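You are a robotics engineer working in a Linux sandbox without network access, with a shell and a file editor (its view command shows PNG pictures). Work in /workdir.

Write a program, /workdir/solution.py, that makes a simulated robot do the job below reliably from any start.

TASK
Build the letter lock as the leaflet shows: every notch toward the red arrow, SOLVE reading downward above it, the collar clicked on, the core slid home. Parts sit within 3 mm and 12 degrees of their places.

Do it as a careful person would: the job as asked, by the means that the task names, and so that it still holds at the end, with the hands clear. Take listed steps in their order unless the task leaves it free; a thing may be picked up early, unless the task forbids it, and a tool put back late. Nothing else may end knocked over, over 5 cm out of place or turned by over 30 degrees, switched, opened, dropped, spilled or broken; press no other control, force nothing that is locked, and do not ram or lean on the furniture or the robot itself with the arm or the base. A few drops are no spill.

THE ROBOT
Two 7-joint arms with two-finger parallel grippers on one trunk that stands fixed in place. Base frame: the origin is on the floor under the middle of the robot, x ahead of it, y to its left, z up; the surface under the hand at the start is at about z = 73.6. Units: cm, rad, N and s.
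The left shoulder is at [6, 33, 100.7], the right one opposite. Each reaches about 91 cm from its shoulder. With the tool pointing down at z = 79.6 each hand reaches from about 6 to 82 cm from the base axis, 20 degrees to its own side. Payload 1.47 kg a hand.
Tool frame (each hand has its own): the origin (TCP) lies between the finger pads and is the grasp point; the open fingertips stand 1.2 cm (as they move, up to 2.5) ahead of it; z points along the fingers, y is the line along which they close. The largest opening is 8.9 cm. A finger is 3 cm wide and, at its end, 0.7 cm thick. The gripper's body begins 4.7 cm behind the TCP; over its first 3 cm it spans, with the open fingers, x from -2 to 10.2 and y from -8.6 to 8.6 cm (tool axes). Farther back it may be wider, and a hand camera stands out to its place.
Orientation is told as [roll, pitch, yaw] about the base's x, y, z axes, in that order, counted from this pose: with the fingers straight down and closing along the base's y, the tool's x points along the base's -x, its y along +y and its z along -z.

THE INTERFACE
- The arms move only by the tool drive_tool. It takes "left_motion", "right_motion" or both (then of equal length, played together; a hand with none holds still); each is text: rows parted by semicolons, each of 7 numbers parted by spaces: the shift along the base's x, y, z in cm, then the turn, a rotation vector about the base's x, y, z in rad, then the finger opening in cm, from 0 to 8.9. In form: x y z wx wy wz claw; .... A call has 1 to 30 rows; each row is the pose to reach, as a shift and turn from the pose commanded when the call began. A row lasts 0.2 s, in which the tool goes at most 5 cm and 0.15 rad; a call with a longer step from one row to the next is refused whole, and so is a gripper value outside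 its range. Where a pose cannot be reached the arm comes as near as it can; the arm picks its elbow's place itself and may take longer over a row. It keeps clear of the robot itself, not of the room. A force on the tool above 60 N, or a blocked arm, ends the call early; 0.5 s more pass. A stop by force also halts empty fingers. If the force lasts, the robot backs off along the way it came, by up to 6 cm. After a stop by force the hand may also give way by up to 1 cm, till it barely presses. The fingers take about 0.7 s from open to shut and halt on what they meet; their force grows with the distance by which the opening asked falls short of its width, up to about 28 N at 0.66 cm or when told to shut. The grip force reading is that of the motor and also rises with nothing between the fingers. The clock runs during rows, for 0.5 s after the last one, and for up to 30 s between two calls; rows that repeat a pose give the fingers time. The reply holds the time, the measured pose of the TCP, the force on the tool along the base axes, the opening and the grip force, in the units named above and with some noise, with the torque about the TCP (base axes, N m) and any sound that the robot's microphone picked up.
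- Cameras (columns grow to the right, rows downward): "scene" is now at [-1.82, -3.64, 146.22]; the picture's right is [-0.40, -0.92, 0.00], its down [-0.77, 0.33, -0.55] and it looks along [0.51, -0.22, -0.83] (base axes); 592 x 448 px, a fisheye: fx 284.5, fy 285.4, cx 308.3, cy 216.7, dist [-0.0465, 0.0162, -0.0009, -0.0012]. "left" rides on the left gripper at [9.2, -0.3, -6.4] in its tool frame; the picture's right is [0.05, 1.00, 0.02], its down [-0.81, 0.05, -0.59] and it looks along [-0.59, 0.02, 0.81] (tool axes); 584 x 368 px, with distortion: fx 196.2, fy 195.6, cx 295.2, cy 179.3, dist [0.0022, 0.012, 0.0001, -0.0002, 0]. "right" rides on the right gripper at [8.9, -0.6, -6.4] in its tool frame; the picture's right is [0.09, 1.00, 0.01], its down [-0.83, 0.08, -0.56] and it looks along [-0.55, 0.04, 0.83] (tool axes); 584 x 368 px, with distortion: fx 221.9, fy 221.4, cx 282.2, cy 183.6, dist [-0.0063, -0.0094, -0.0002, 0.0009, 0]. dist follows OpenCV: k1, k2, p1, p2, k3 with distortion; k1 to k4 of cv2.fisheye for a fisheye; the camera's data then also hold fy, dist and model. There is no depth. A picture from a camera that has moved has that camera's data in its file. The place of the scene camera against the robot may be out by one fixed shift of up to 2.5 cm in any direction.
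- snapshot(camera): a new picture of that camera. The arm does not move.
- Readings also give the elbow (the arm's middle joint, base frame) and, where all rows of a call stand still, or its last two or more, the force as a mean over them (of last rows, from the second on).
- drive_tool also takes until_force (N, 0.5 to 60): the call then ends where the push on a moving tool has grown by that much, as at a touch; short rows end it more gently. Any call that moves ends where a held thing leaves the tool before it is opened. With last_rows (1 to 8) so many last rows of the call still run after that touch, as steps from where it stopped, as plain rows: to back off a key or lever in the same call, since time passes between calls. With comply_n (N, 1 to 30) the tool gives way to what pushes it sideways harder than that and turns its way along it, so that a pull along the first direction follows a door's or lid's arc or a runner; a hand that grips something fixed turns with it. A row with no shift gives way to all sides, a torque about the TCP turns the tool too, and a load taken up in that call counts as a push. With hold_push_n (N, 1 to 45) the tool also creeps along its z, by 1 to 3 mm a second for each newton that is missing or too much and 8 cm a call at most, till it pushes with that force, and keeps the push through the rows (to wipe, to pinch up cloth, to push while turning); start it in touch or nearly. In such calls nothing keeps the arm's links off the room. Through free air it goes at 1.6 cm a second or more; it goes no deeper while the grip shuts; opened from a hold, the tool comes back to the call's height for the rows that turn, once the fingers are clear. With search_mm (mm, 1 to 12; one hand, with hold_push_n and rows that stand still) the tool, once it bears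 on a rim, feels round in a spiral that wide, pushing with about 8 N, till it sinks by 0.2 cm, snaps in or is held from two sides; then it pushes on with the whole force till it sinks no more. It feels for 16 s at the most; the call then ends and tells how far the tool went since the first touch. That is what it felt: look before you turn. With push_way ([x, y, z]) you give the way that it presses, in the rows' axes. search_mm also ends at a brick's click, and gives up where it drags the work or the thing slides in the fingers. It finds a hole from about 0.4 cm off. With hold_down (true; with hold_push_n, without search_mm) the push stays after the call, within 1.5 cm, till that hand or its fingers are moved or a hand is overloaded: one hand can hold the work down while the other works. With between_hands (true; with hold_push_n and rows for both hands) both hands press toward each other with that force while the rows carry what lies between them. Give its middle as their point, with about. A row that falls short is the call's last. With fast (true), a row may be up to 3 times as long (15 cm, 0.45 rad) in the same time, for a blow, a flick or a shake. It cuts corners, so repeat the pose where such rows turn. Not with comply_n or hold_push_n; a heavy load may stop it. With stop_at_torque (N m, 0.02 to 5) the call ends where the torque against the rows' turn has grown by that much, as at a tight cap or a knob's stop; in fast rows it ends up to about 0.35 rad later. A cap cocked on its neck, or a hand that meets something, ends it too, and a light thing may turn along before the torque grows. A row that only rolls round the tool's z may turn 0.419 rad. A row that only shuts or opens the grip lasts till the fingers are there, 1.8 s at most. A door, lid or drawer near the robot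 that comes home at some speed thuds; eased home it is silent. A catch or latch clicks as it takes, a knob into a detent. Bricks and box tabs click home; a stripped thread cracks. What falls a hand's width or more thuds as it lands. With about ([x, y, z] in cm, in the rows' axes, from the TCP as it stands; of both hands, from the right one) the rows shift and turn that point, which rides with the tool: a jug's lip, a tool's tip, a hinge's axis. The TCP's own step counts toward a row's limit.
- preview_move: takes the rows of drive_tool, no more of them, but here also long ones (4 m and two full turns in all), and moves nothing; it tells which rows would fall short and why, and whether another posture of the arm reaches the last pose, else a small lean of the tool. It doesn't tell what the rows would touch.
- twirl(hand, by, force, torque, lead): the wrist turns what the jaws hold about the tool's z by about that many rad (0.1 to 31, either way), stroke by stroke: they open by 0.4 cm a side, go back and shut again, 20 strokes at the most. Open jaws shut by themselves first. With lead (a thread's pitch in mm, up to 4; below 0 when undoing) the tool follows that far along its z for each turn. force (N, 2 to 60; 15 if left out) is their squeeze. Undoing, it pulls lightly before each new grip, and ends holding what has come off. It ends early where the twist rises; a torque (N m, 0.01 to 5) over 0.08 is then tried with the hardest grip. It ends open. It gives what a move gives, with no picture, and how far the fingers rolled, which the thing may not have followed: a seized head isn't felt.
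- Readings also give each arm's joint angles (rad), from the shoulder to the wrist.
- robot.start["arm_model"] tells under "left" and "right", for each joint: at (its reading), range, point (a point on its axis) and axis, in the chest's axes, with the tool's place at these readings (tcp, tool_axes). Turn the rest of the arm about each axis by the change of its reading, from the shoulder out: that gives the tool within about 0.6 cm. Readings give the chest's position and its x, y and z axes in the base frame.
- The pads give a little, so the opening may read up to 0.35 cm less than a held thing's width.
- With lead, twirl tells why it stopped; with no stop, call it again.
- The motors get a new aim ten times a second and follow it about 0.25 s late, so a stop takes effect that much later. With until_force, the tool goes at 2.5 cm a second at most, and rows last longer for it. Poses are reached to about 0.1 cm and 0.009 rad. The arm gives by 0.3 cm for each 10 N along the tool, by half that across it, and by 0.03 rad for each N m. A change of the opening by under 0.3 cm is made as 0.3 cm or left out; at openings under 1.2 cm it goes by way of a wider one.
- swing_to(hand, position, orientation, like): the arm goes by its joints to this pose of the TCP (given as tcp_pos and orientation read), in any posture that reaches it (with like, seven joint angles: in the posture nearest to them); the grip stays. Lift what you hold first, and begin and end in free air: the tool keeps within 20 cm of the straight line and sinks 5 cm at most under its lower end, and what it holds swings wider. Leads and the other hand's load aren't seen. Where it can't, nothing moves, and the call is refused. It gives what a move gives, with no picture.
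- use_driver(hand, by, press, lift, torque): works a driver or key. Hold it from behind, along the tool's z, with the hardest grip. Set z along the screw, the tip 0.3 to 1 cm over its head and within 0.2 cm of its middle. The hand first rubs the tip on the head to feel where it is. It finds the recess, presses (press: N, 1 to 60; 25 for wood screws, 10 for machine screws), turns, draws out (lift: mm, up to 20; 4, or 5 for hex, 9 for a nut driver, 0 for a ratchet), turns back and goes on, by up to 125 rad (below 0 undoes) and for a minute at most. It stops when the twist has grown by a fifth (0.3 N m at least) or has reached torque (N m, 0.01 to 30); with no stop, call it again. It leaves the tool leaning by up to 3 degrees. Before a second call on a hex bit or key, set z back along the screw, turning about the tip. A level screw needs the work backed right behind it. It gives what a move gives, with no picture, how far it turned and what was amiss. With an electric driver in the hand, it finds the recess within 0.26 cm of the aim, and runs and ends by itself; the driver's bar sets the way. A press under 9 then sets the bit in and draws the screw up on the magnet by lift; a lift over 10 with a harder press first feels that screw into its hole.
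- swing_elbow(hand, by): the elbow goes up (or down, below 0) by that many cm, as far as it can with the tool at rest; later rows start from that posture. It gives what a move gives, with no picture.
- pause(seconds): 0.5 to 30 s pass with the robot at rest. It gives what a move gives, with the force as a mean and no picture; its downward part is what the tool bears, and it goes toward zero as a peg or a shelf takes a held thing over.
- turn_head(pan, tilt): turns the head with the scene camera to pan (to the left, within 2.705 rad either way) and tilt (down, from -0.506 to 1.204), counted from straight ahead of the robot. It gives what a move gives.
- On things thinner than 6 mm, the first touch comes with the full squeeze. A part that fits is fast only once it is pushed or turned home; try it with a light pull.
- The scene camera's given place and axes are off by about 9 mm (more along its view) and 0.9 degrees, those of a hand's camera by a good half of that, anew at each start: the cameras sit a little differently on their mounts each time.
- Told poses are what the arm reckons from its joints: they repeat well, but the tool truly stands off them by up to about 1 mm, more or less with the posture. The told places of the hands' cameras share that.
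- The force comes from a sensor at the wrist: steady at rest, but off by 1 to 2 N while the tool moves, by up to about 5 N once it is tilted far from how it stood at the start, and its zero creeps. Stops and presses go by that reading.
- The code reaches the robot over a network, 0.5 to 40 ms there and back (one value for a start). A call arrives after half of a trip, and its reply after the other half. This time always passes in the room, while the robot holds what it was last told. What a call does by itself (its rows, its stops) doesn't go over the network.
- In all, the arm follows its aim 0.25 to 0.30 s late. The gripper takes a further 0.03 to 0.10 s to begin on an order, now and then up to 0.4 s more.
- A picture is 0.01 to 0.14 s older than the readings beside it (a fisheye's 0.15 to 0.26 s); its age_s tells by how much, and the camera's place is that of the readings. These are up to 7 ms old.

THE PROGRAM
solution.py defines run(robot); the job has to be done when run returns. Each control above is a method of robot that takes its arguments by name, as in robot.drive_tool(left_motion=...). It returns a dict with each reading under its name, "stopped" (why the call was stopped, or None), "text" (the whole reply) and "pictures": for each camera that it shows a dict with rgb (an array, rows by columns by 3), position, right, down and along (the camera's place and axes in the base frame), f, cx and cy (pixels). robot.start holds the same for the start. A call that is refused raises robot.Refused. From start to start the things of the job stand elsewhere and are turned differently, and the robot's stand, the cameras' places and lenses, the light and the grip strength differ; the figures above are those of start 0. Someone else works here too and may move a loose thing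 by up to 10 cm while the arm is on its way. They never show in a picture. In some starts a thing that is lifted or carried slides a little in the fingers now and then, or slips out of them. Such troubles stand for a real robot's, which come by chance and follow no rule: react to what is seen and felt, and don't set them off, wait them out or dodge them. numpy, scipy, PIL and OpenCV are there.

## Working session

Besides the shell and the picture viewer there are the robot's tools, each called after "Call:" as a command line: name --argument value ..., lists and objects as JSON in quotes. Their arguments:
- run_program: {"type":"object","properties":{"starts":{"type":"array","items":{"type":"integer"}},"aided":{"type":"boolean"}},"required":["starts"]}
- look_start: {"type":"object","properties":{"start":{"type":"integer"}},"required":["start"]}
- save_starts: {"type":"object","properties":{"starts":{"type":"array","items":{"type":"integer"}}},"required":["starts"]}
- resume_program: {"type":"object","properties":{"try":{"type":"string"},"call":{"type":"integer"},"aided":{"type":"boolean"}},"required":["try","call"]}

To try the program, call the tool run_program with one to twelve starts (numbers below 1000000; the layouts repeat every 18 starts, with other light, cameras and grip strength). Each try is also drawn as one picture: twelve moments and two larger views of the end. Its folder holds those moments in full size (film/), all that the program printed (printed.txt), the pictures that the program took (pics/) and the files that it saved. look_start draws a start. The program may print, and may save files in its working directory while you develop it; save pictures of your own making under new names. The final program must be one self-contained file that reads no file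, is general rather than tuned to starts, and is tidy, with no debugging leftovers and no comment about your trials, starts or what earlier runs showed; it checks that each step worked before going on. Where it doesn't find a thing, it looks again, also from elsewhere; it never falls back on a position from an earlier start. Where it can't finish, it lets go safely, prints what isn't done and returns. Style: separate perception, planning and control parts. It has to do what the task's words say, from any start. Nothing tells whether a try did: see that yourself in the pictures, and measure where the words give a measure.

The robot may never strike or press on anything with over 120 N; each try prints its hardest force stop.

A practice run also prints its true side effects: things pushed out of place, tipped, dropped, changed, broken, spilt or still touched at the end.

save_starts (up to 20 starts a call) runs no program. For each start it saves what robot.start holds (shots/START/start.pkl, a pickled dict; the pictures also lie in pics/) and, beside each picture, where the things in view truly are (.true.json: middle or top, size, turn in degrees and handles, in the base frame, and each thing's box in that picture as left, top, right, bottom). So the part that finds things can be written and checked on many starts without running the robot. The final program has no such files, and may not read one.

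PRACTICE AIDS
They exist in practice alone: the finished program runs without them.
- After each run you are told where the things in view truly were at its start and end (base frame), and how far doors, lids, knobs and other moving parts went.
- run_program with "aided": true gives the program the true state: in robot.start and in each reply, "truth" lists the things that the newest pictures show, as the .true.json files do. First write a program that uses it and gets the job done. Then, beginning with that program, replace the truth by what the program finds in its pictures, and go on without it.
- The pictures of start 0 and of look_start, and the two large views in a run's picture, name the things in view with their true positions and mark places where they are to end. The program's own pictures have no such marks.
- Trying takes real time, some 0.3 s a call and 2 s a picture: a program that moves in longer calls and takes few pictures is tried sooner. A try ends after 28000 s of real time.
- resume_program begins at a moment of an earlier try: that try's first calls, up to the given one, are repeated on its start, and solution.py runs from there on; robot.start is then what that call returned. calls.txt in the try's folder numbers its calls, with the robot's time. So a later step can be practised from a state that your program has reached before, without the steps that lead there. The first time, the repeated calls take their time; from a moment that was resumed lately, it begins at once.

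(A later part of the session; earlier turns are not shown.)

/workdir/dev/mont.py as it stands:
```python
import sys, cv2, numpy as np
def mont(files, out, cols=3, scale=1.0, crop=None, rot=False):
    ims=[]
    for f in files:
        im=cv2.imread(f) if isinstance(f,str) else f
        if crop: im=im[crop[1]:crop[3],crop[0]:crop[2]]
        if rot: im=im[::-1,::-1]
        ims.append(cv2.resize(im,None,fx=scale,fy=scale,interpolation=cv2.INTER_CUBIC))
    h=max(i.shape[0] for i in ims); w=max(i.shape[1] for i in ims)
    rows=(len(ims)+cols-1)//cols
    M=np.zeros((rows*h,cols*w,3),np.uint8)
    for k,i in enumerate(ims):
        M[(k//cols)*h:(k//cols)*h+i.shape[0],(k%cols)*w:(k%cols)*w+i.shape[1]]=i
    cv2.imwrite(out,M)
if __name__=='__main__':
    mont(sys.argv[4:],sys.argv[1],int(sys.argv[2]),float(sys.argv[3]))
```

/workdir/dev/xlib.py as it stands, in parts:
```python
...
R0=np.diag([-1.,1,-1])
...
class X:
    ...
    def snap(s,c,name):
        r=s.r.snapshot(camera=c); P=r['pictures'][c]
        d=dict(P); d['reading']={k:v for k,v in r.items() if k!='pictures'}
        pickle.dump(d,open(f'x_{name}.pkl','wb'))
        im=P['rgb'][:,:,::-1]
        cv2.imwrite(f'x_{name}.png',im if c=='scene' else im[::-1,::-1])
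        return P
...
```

View /workdir/pics/a.png

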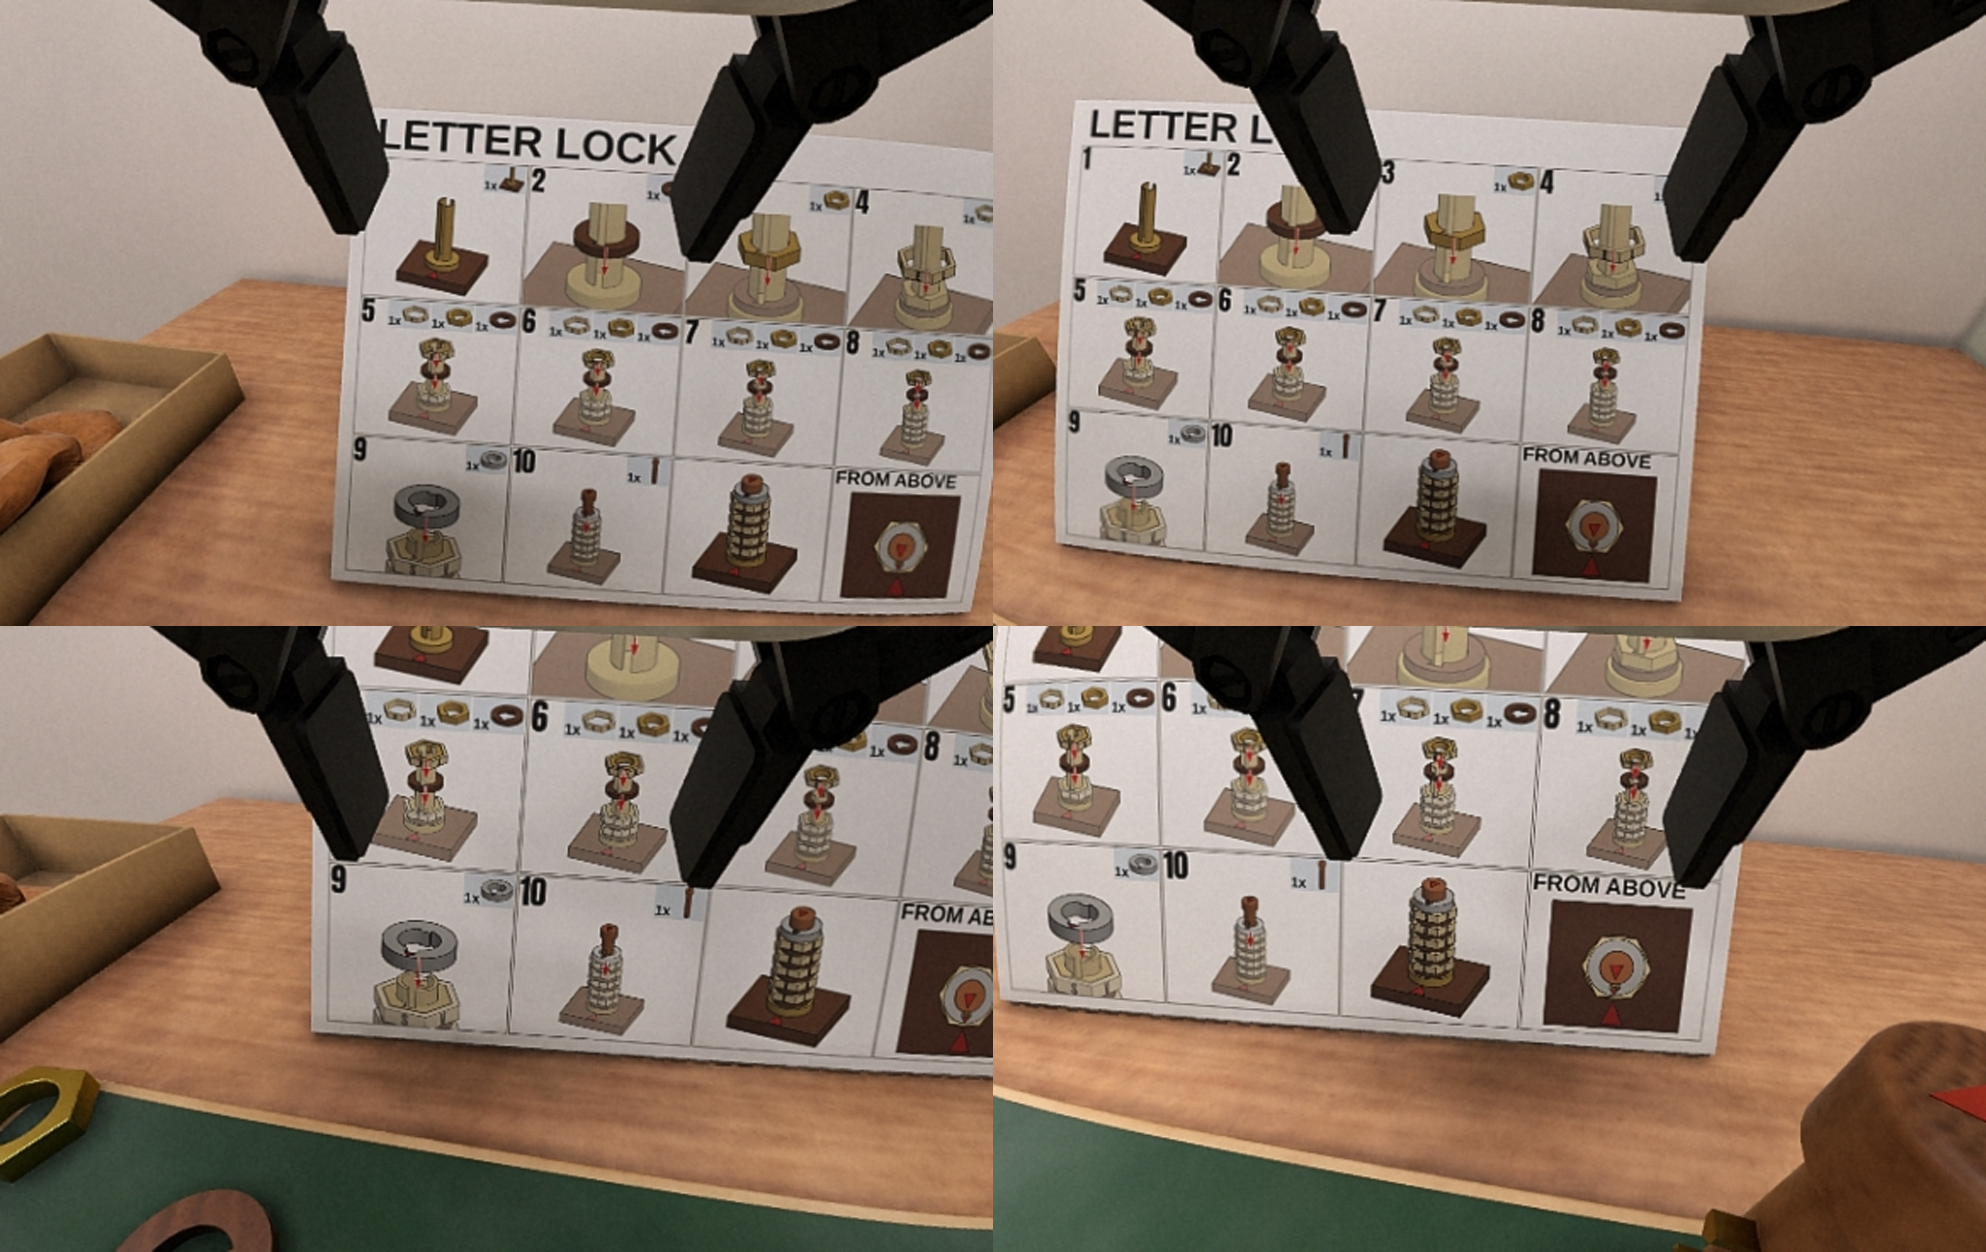

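View /workdir/pics/b.png

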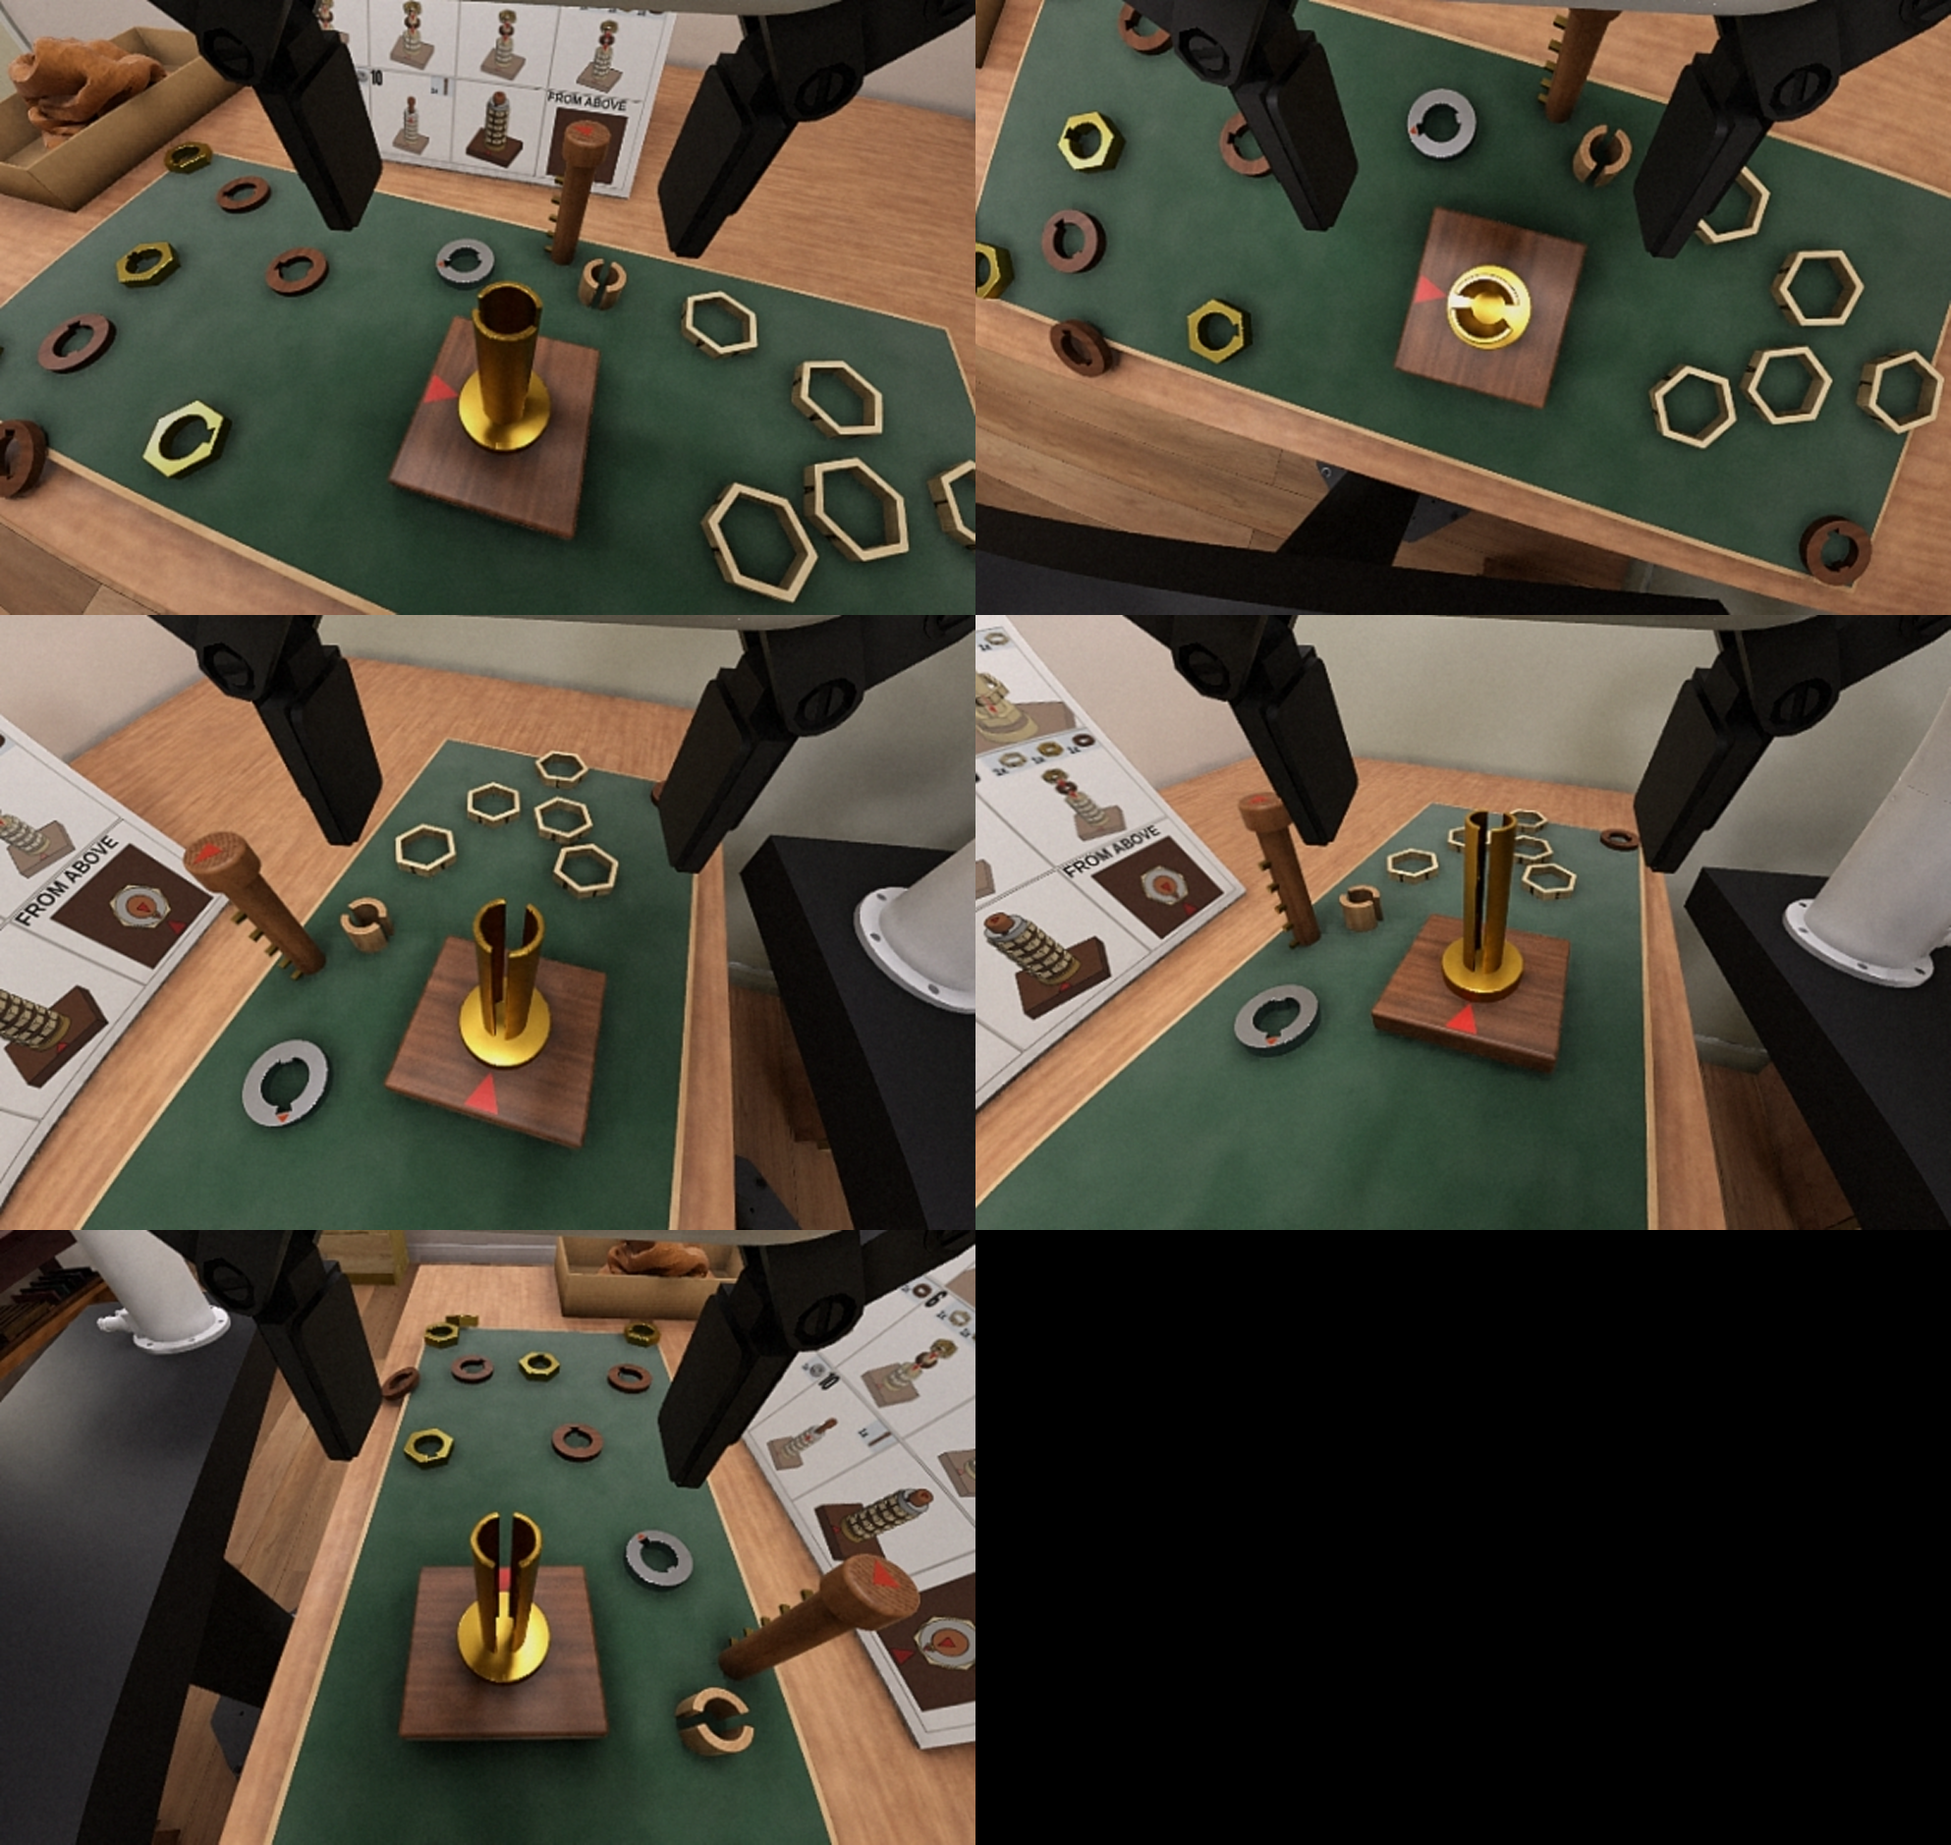

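View /workdir/pics/c.png

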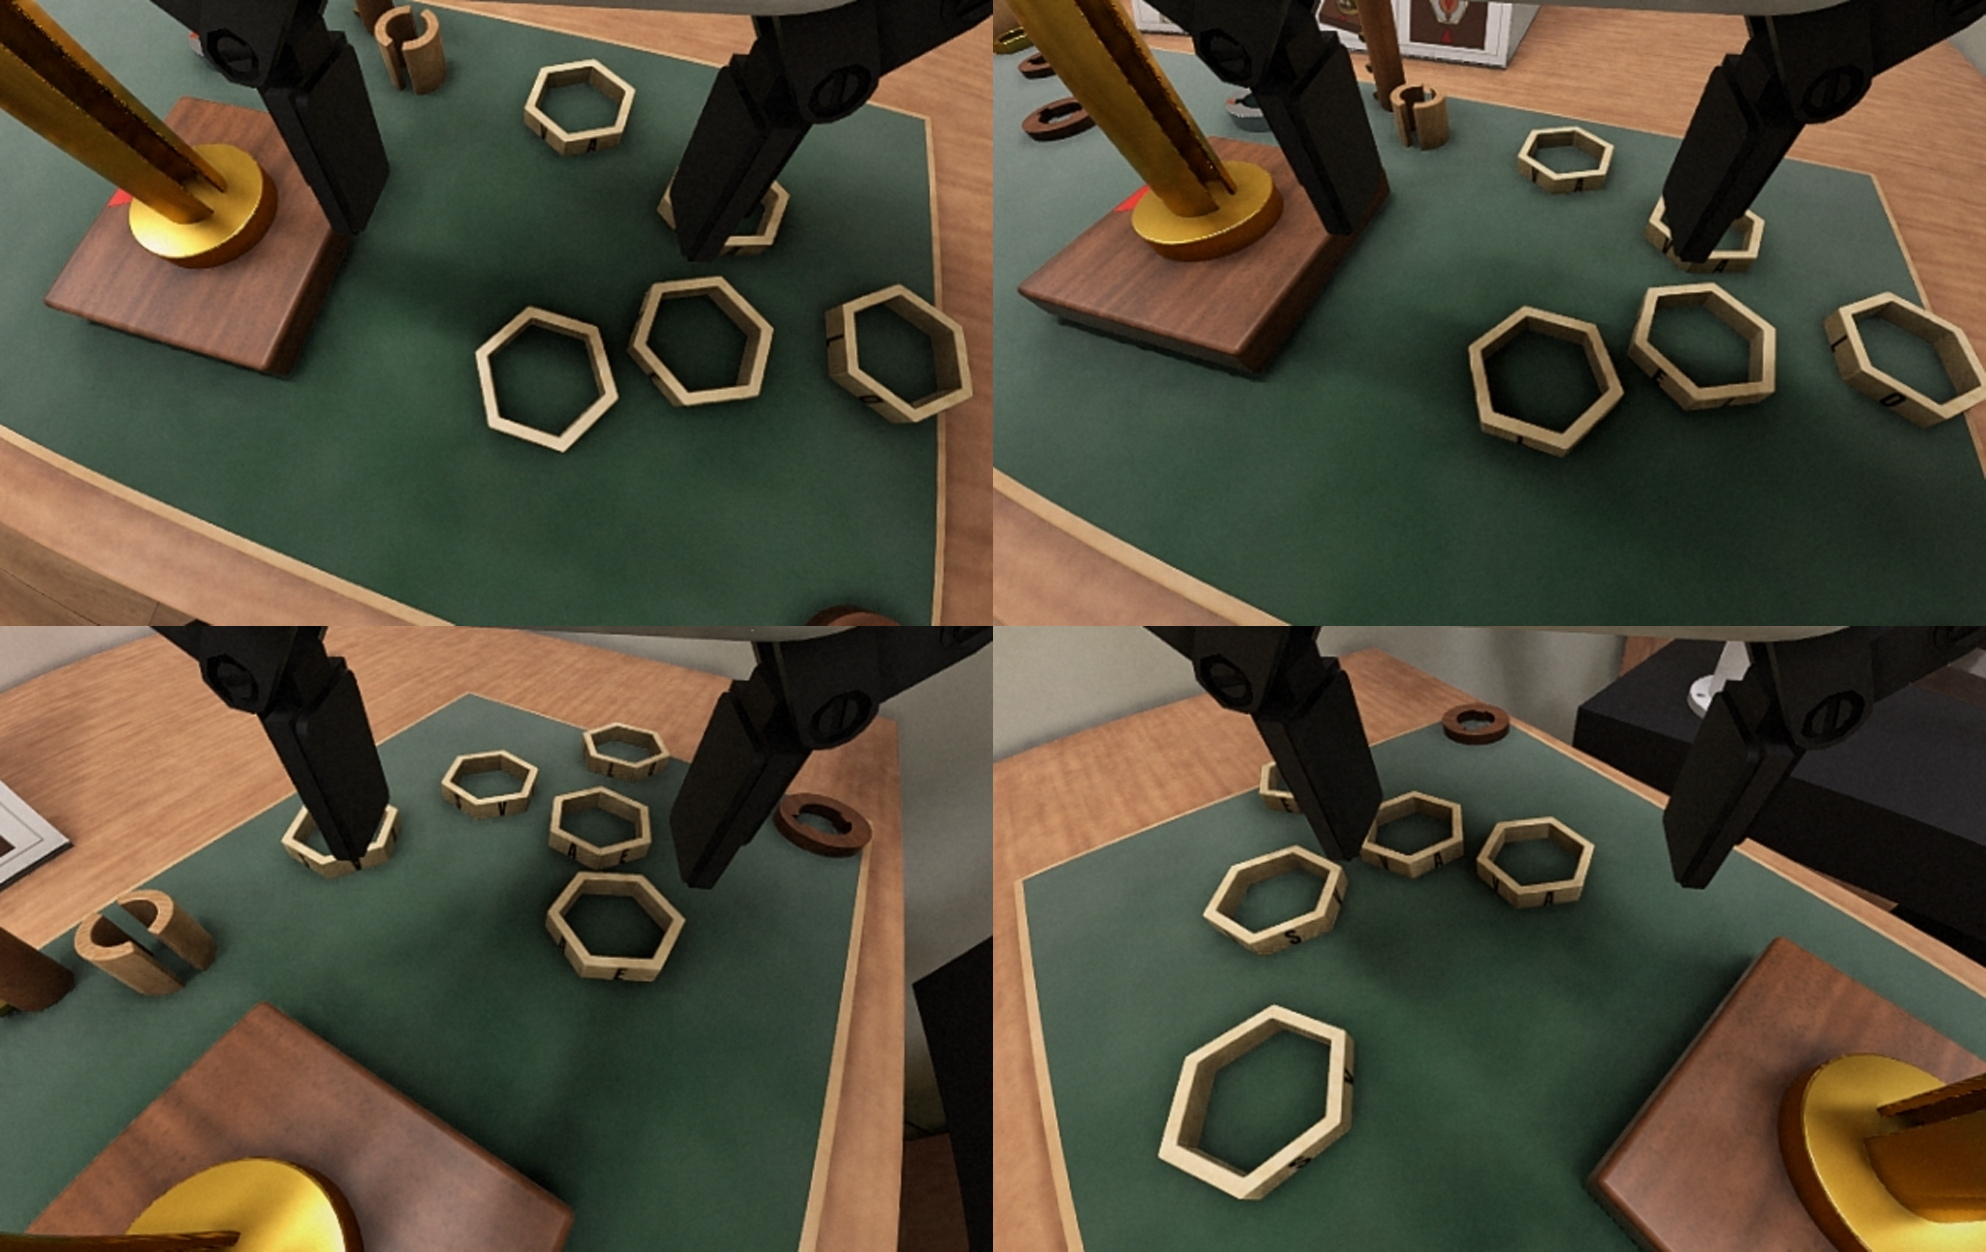

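View /workdir/pics/d.png

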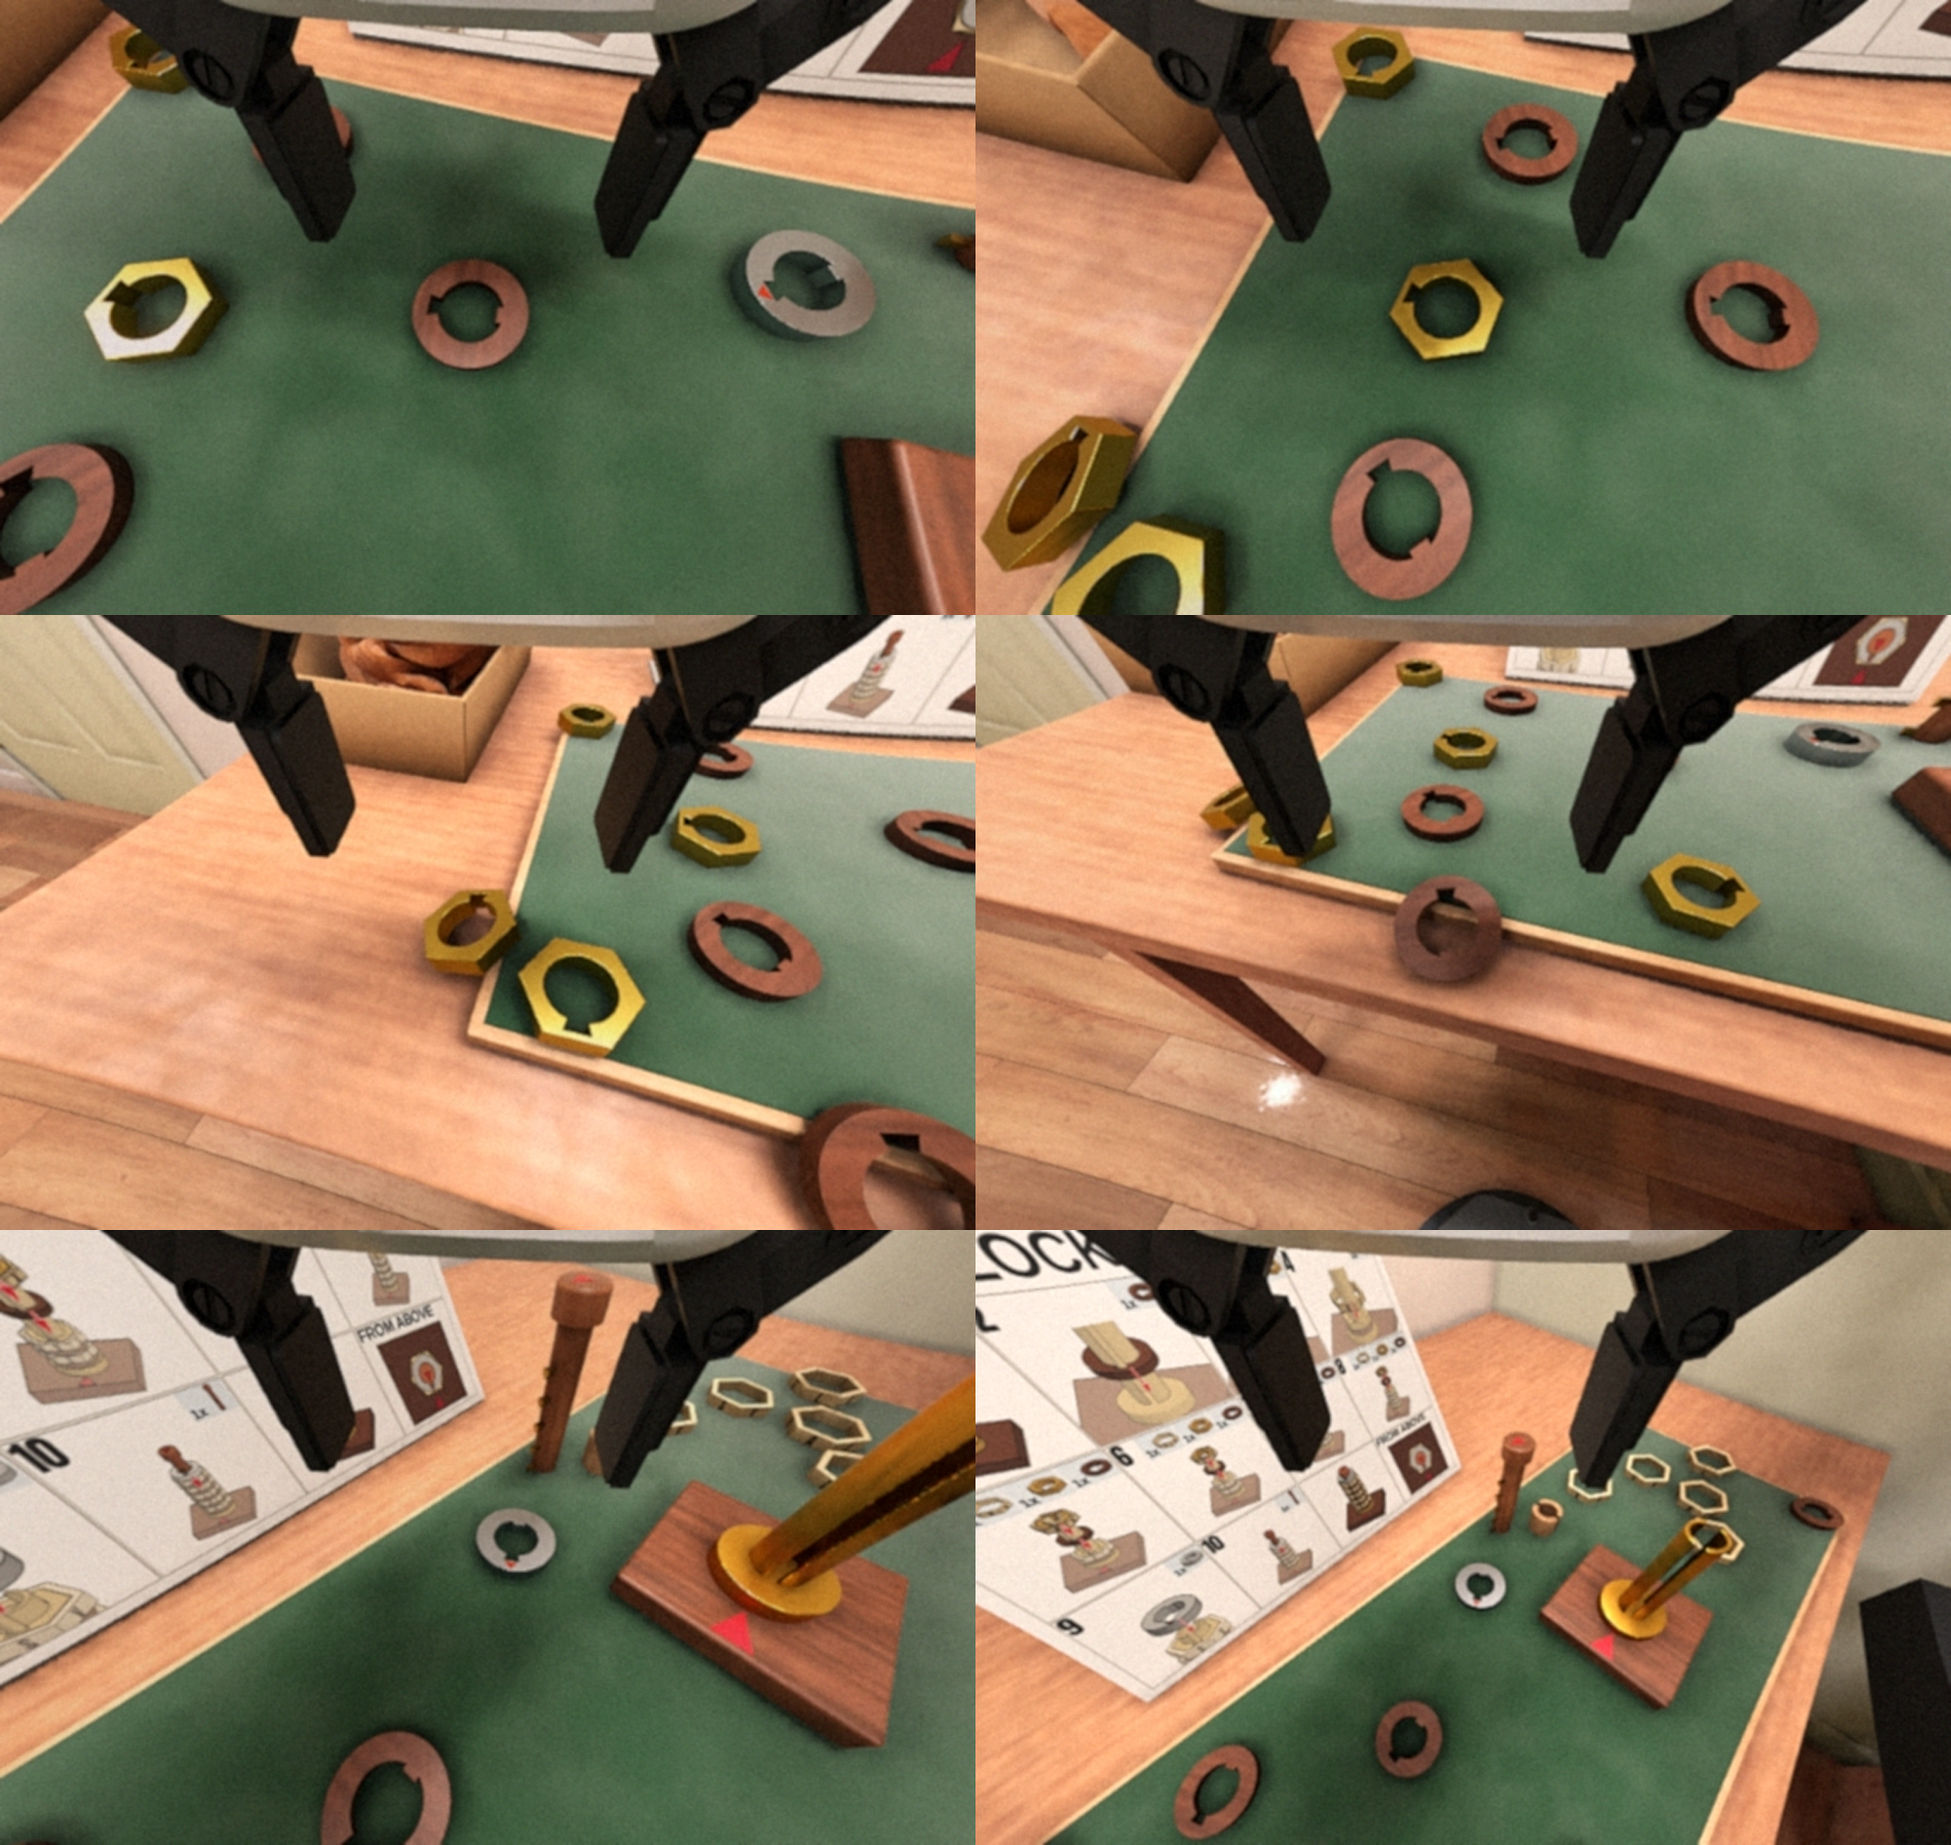

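```bash
cd /workdir
cat > dev/geo.py <<'E'
import numpy as np, cv2, pickle, glob
from scipy.spatial.transform import Rotation as Rot
from scipy.optimize import least_squares
class Cam:
    def __init__(s,P,he=np.zeros(6)):
        s.P=P; s.rgb=P['rgb']
        R=np.c_[P['right'],P['down'],P['along']]; u,_,v=np.linalg.svd(R); s.R0=u@v; s.p0=np.array(P['position'],float)
        s.K=np.array([[P['f'],0,P['cx']],[0,P['fy'],P['cy']],[0,0,1.]]); s.d=np.array(P['dist'],float); s.fish=P['model']=='fisheye'
        s.set(he)
    def set(s,he):
        s.R=s.R0@Rot.from_rotvec(he[3:]).as_matrix(); s.p=s.p0+s.R0@he[:3]
    def proj(s,X):
        c=(np.asarray(X,float)-s.p)@s.R; z=np.maximum(c[...,2],1e-3); x=c[...,0]/z; y=c[...,1]/z; r2=x*x+y*y; d=s.d
        if s.fish:
            r=np.sqrt(r2)+1e-9; t=np.arctan(r); k=t*(1+d[0]*t**2+d[1]*t**4+d[2]*t**6+d[3]*t**8)/r; u,v=x*k,y*k
        else:
            r2=np.minimum(r2,4); k=1+d[0]*r2+d[1]*r2**2+d[4]*r2**3
            u=x*k+2*d[2]*x*y+d[3]*(r2+2*x*x); v=y*k+d[2]*(r2+2*y*y)+2*d[3]*x*y
        return np.stack([u*s.K[0,0]+s.K[0,2],v*s.K[1,1]+s.K[1,2]],-1)
    def ray(s,uv):
        uv=np.asarray(uv,float).reshape(-1,1,2)
        n=(cv2.fisheye.undistortPoints(uv,s.K,s.d) if s.fish else cv2.undistortPoints(uv,s.K,s.d)).reshape(-1,2)
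        r=np.c_[n,np.ones(len(n))]@s.R.T
        return r/np.linalg.norm(r,axis=1)[:,None]
    def plane(s,o,a,b,n,m,res):
        i,j=np.mgrid[:n,:m]
        X=np.asarray(o)+((i-(n-1)/2)*res)[...,None]*np.asarray(a)+((j-(m-1)/2)*res)[...,None]*np.asarray(b)
        uv=s.proj(X).astype(np.float32)
        return cv2.remap(s.rgb,uv[...,0],uv[...,1],cv2.INTER_CUBIC)[:,:,::-1].copy()
def load(f): return pickle.load(open(f,'rb'))
E
python3 - <<'E'
import sys; sys.path.insert(0,'/workdir/dev')
from geo import *; from mont import mont
ims=[]
for s in range(18):
    d=load(f'shots/{s}/start.pkl'); c=Cam(d['pictures']['scene'])
    im=c.plane([60,0,75],[-1,0,0],[0,-1,0],300,480,1/3)
    for x in range(20,110,20):
        for y in range(-60,70,20): cv2.circle(im,(int(240-y*3),int(150-(x-60)*3)),1,(255,255,0),-1)
    cv2.putText(im,str(s),(5,20),0,0.7,(0,255,255),2)
    ims.append(im)
mont(ims,'pics/a.png',4,1)
E
```

```text
(no output)
```

View /workdir/pics/a.png

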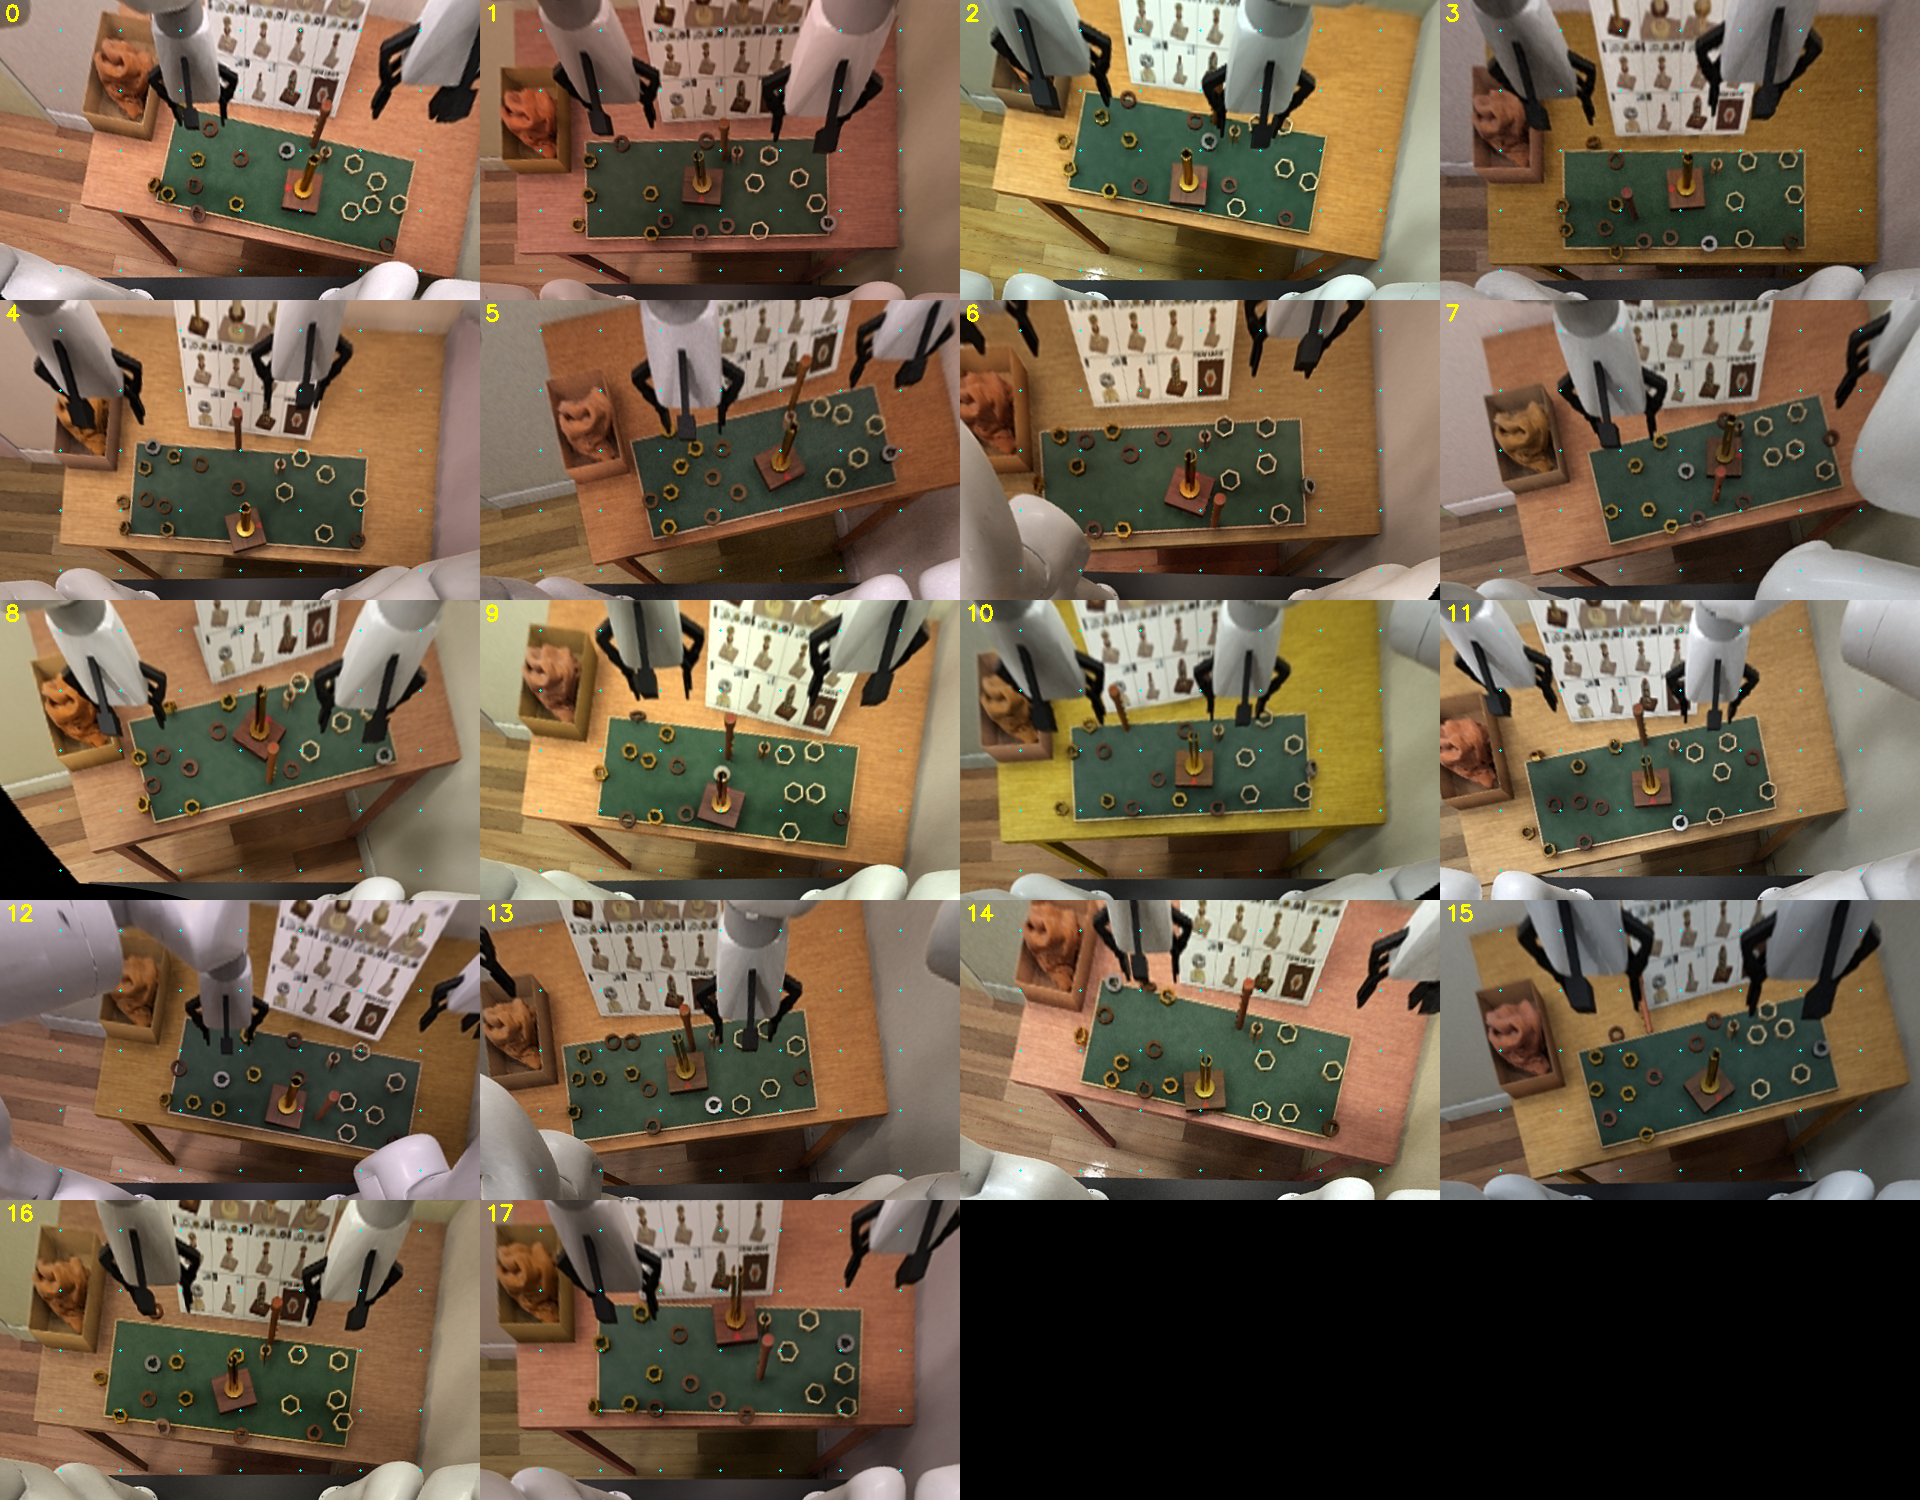

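Call:
save_starts --starts '[18,19,36]'

```text
shots/18: start.pkl, pics/000_scene.true.json, pics/000_right.true.json, pics/000_left.true.json
shots/19: start.pkl, pics/000_scene.true.json, pics/000_right.true.json, pics/000_left.true.json
shots/36: start.pkl, pics/000_scene.true.json, pics/000_right.true.json, pics/000_left.true.json
```

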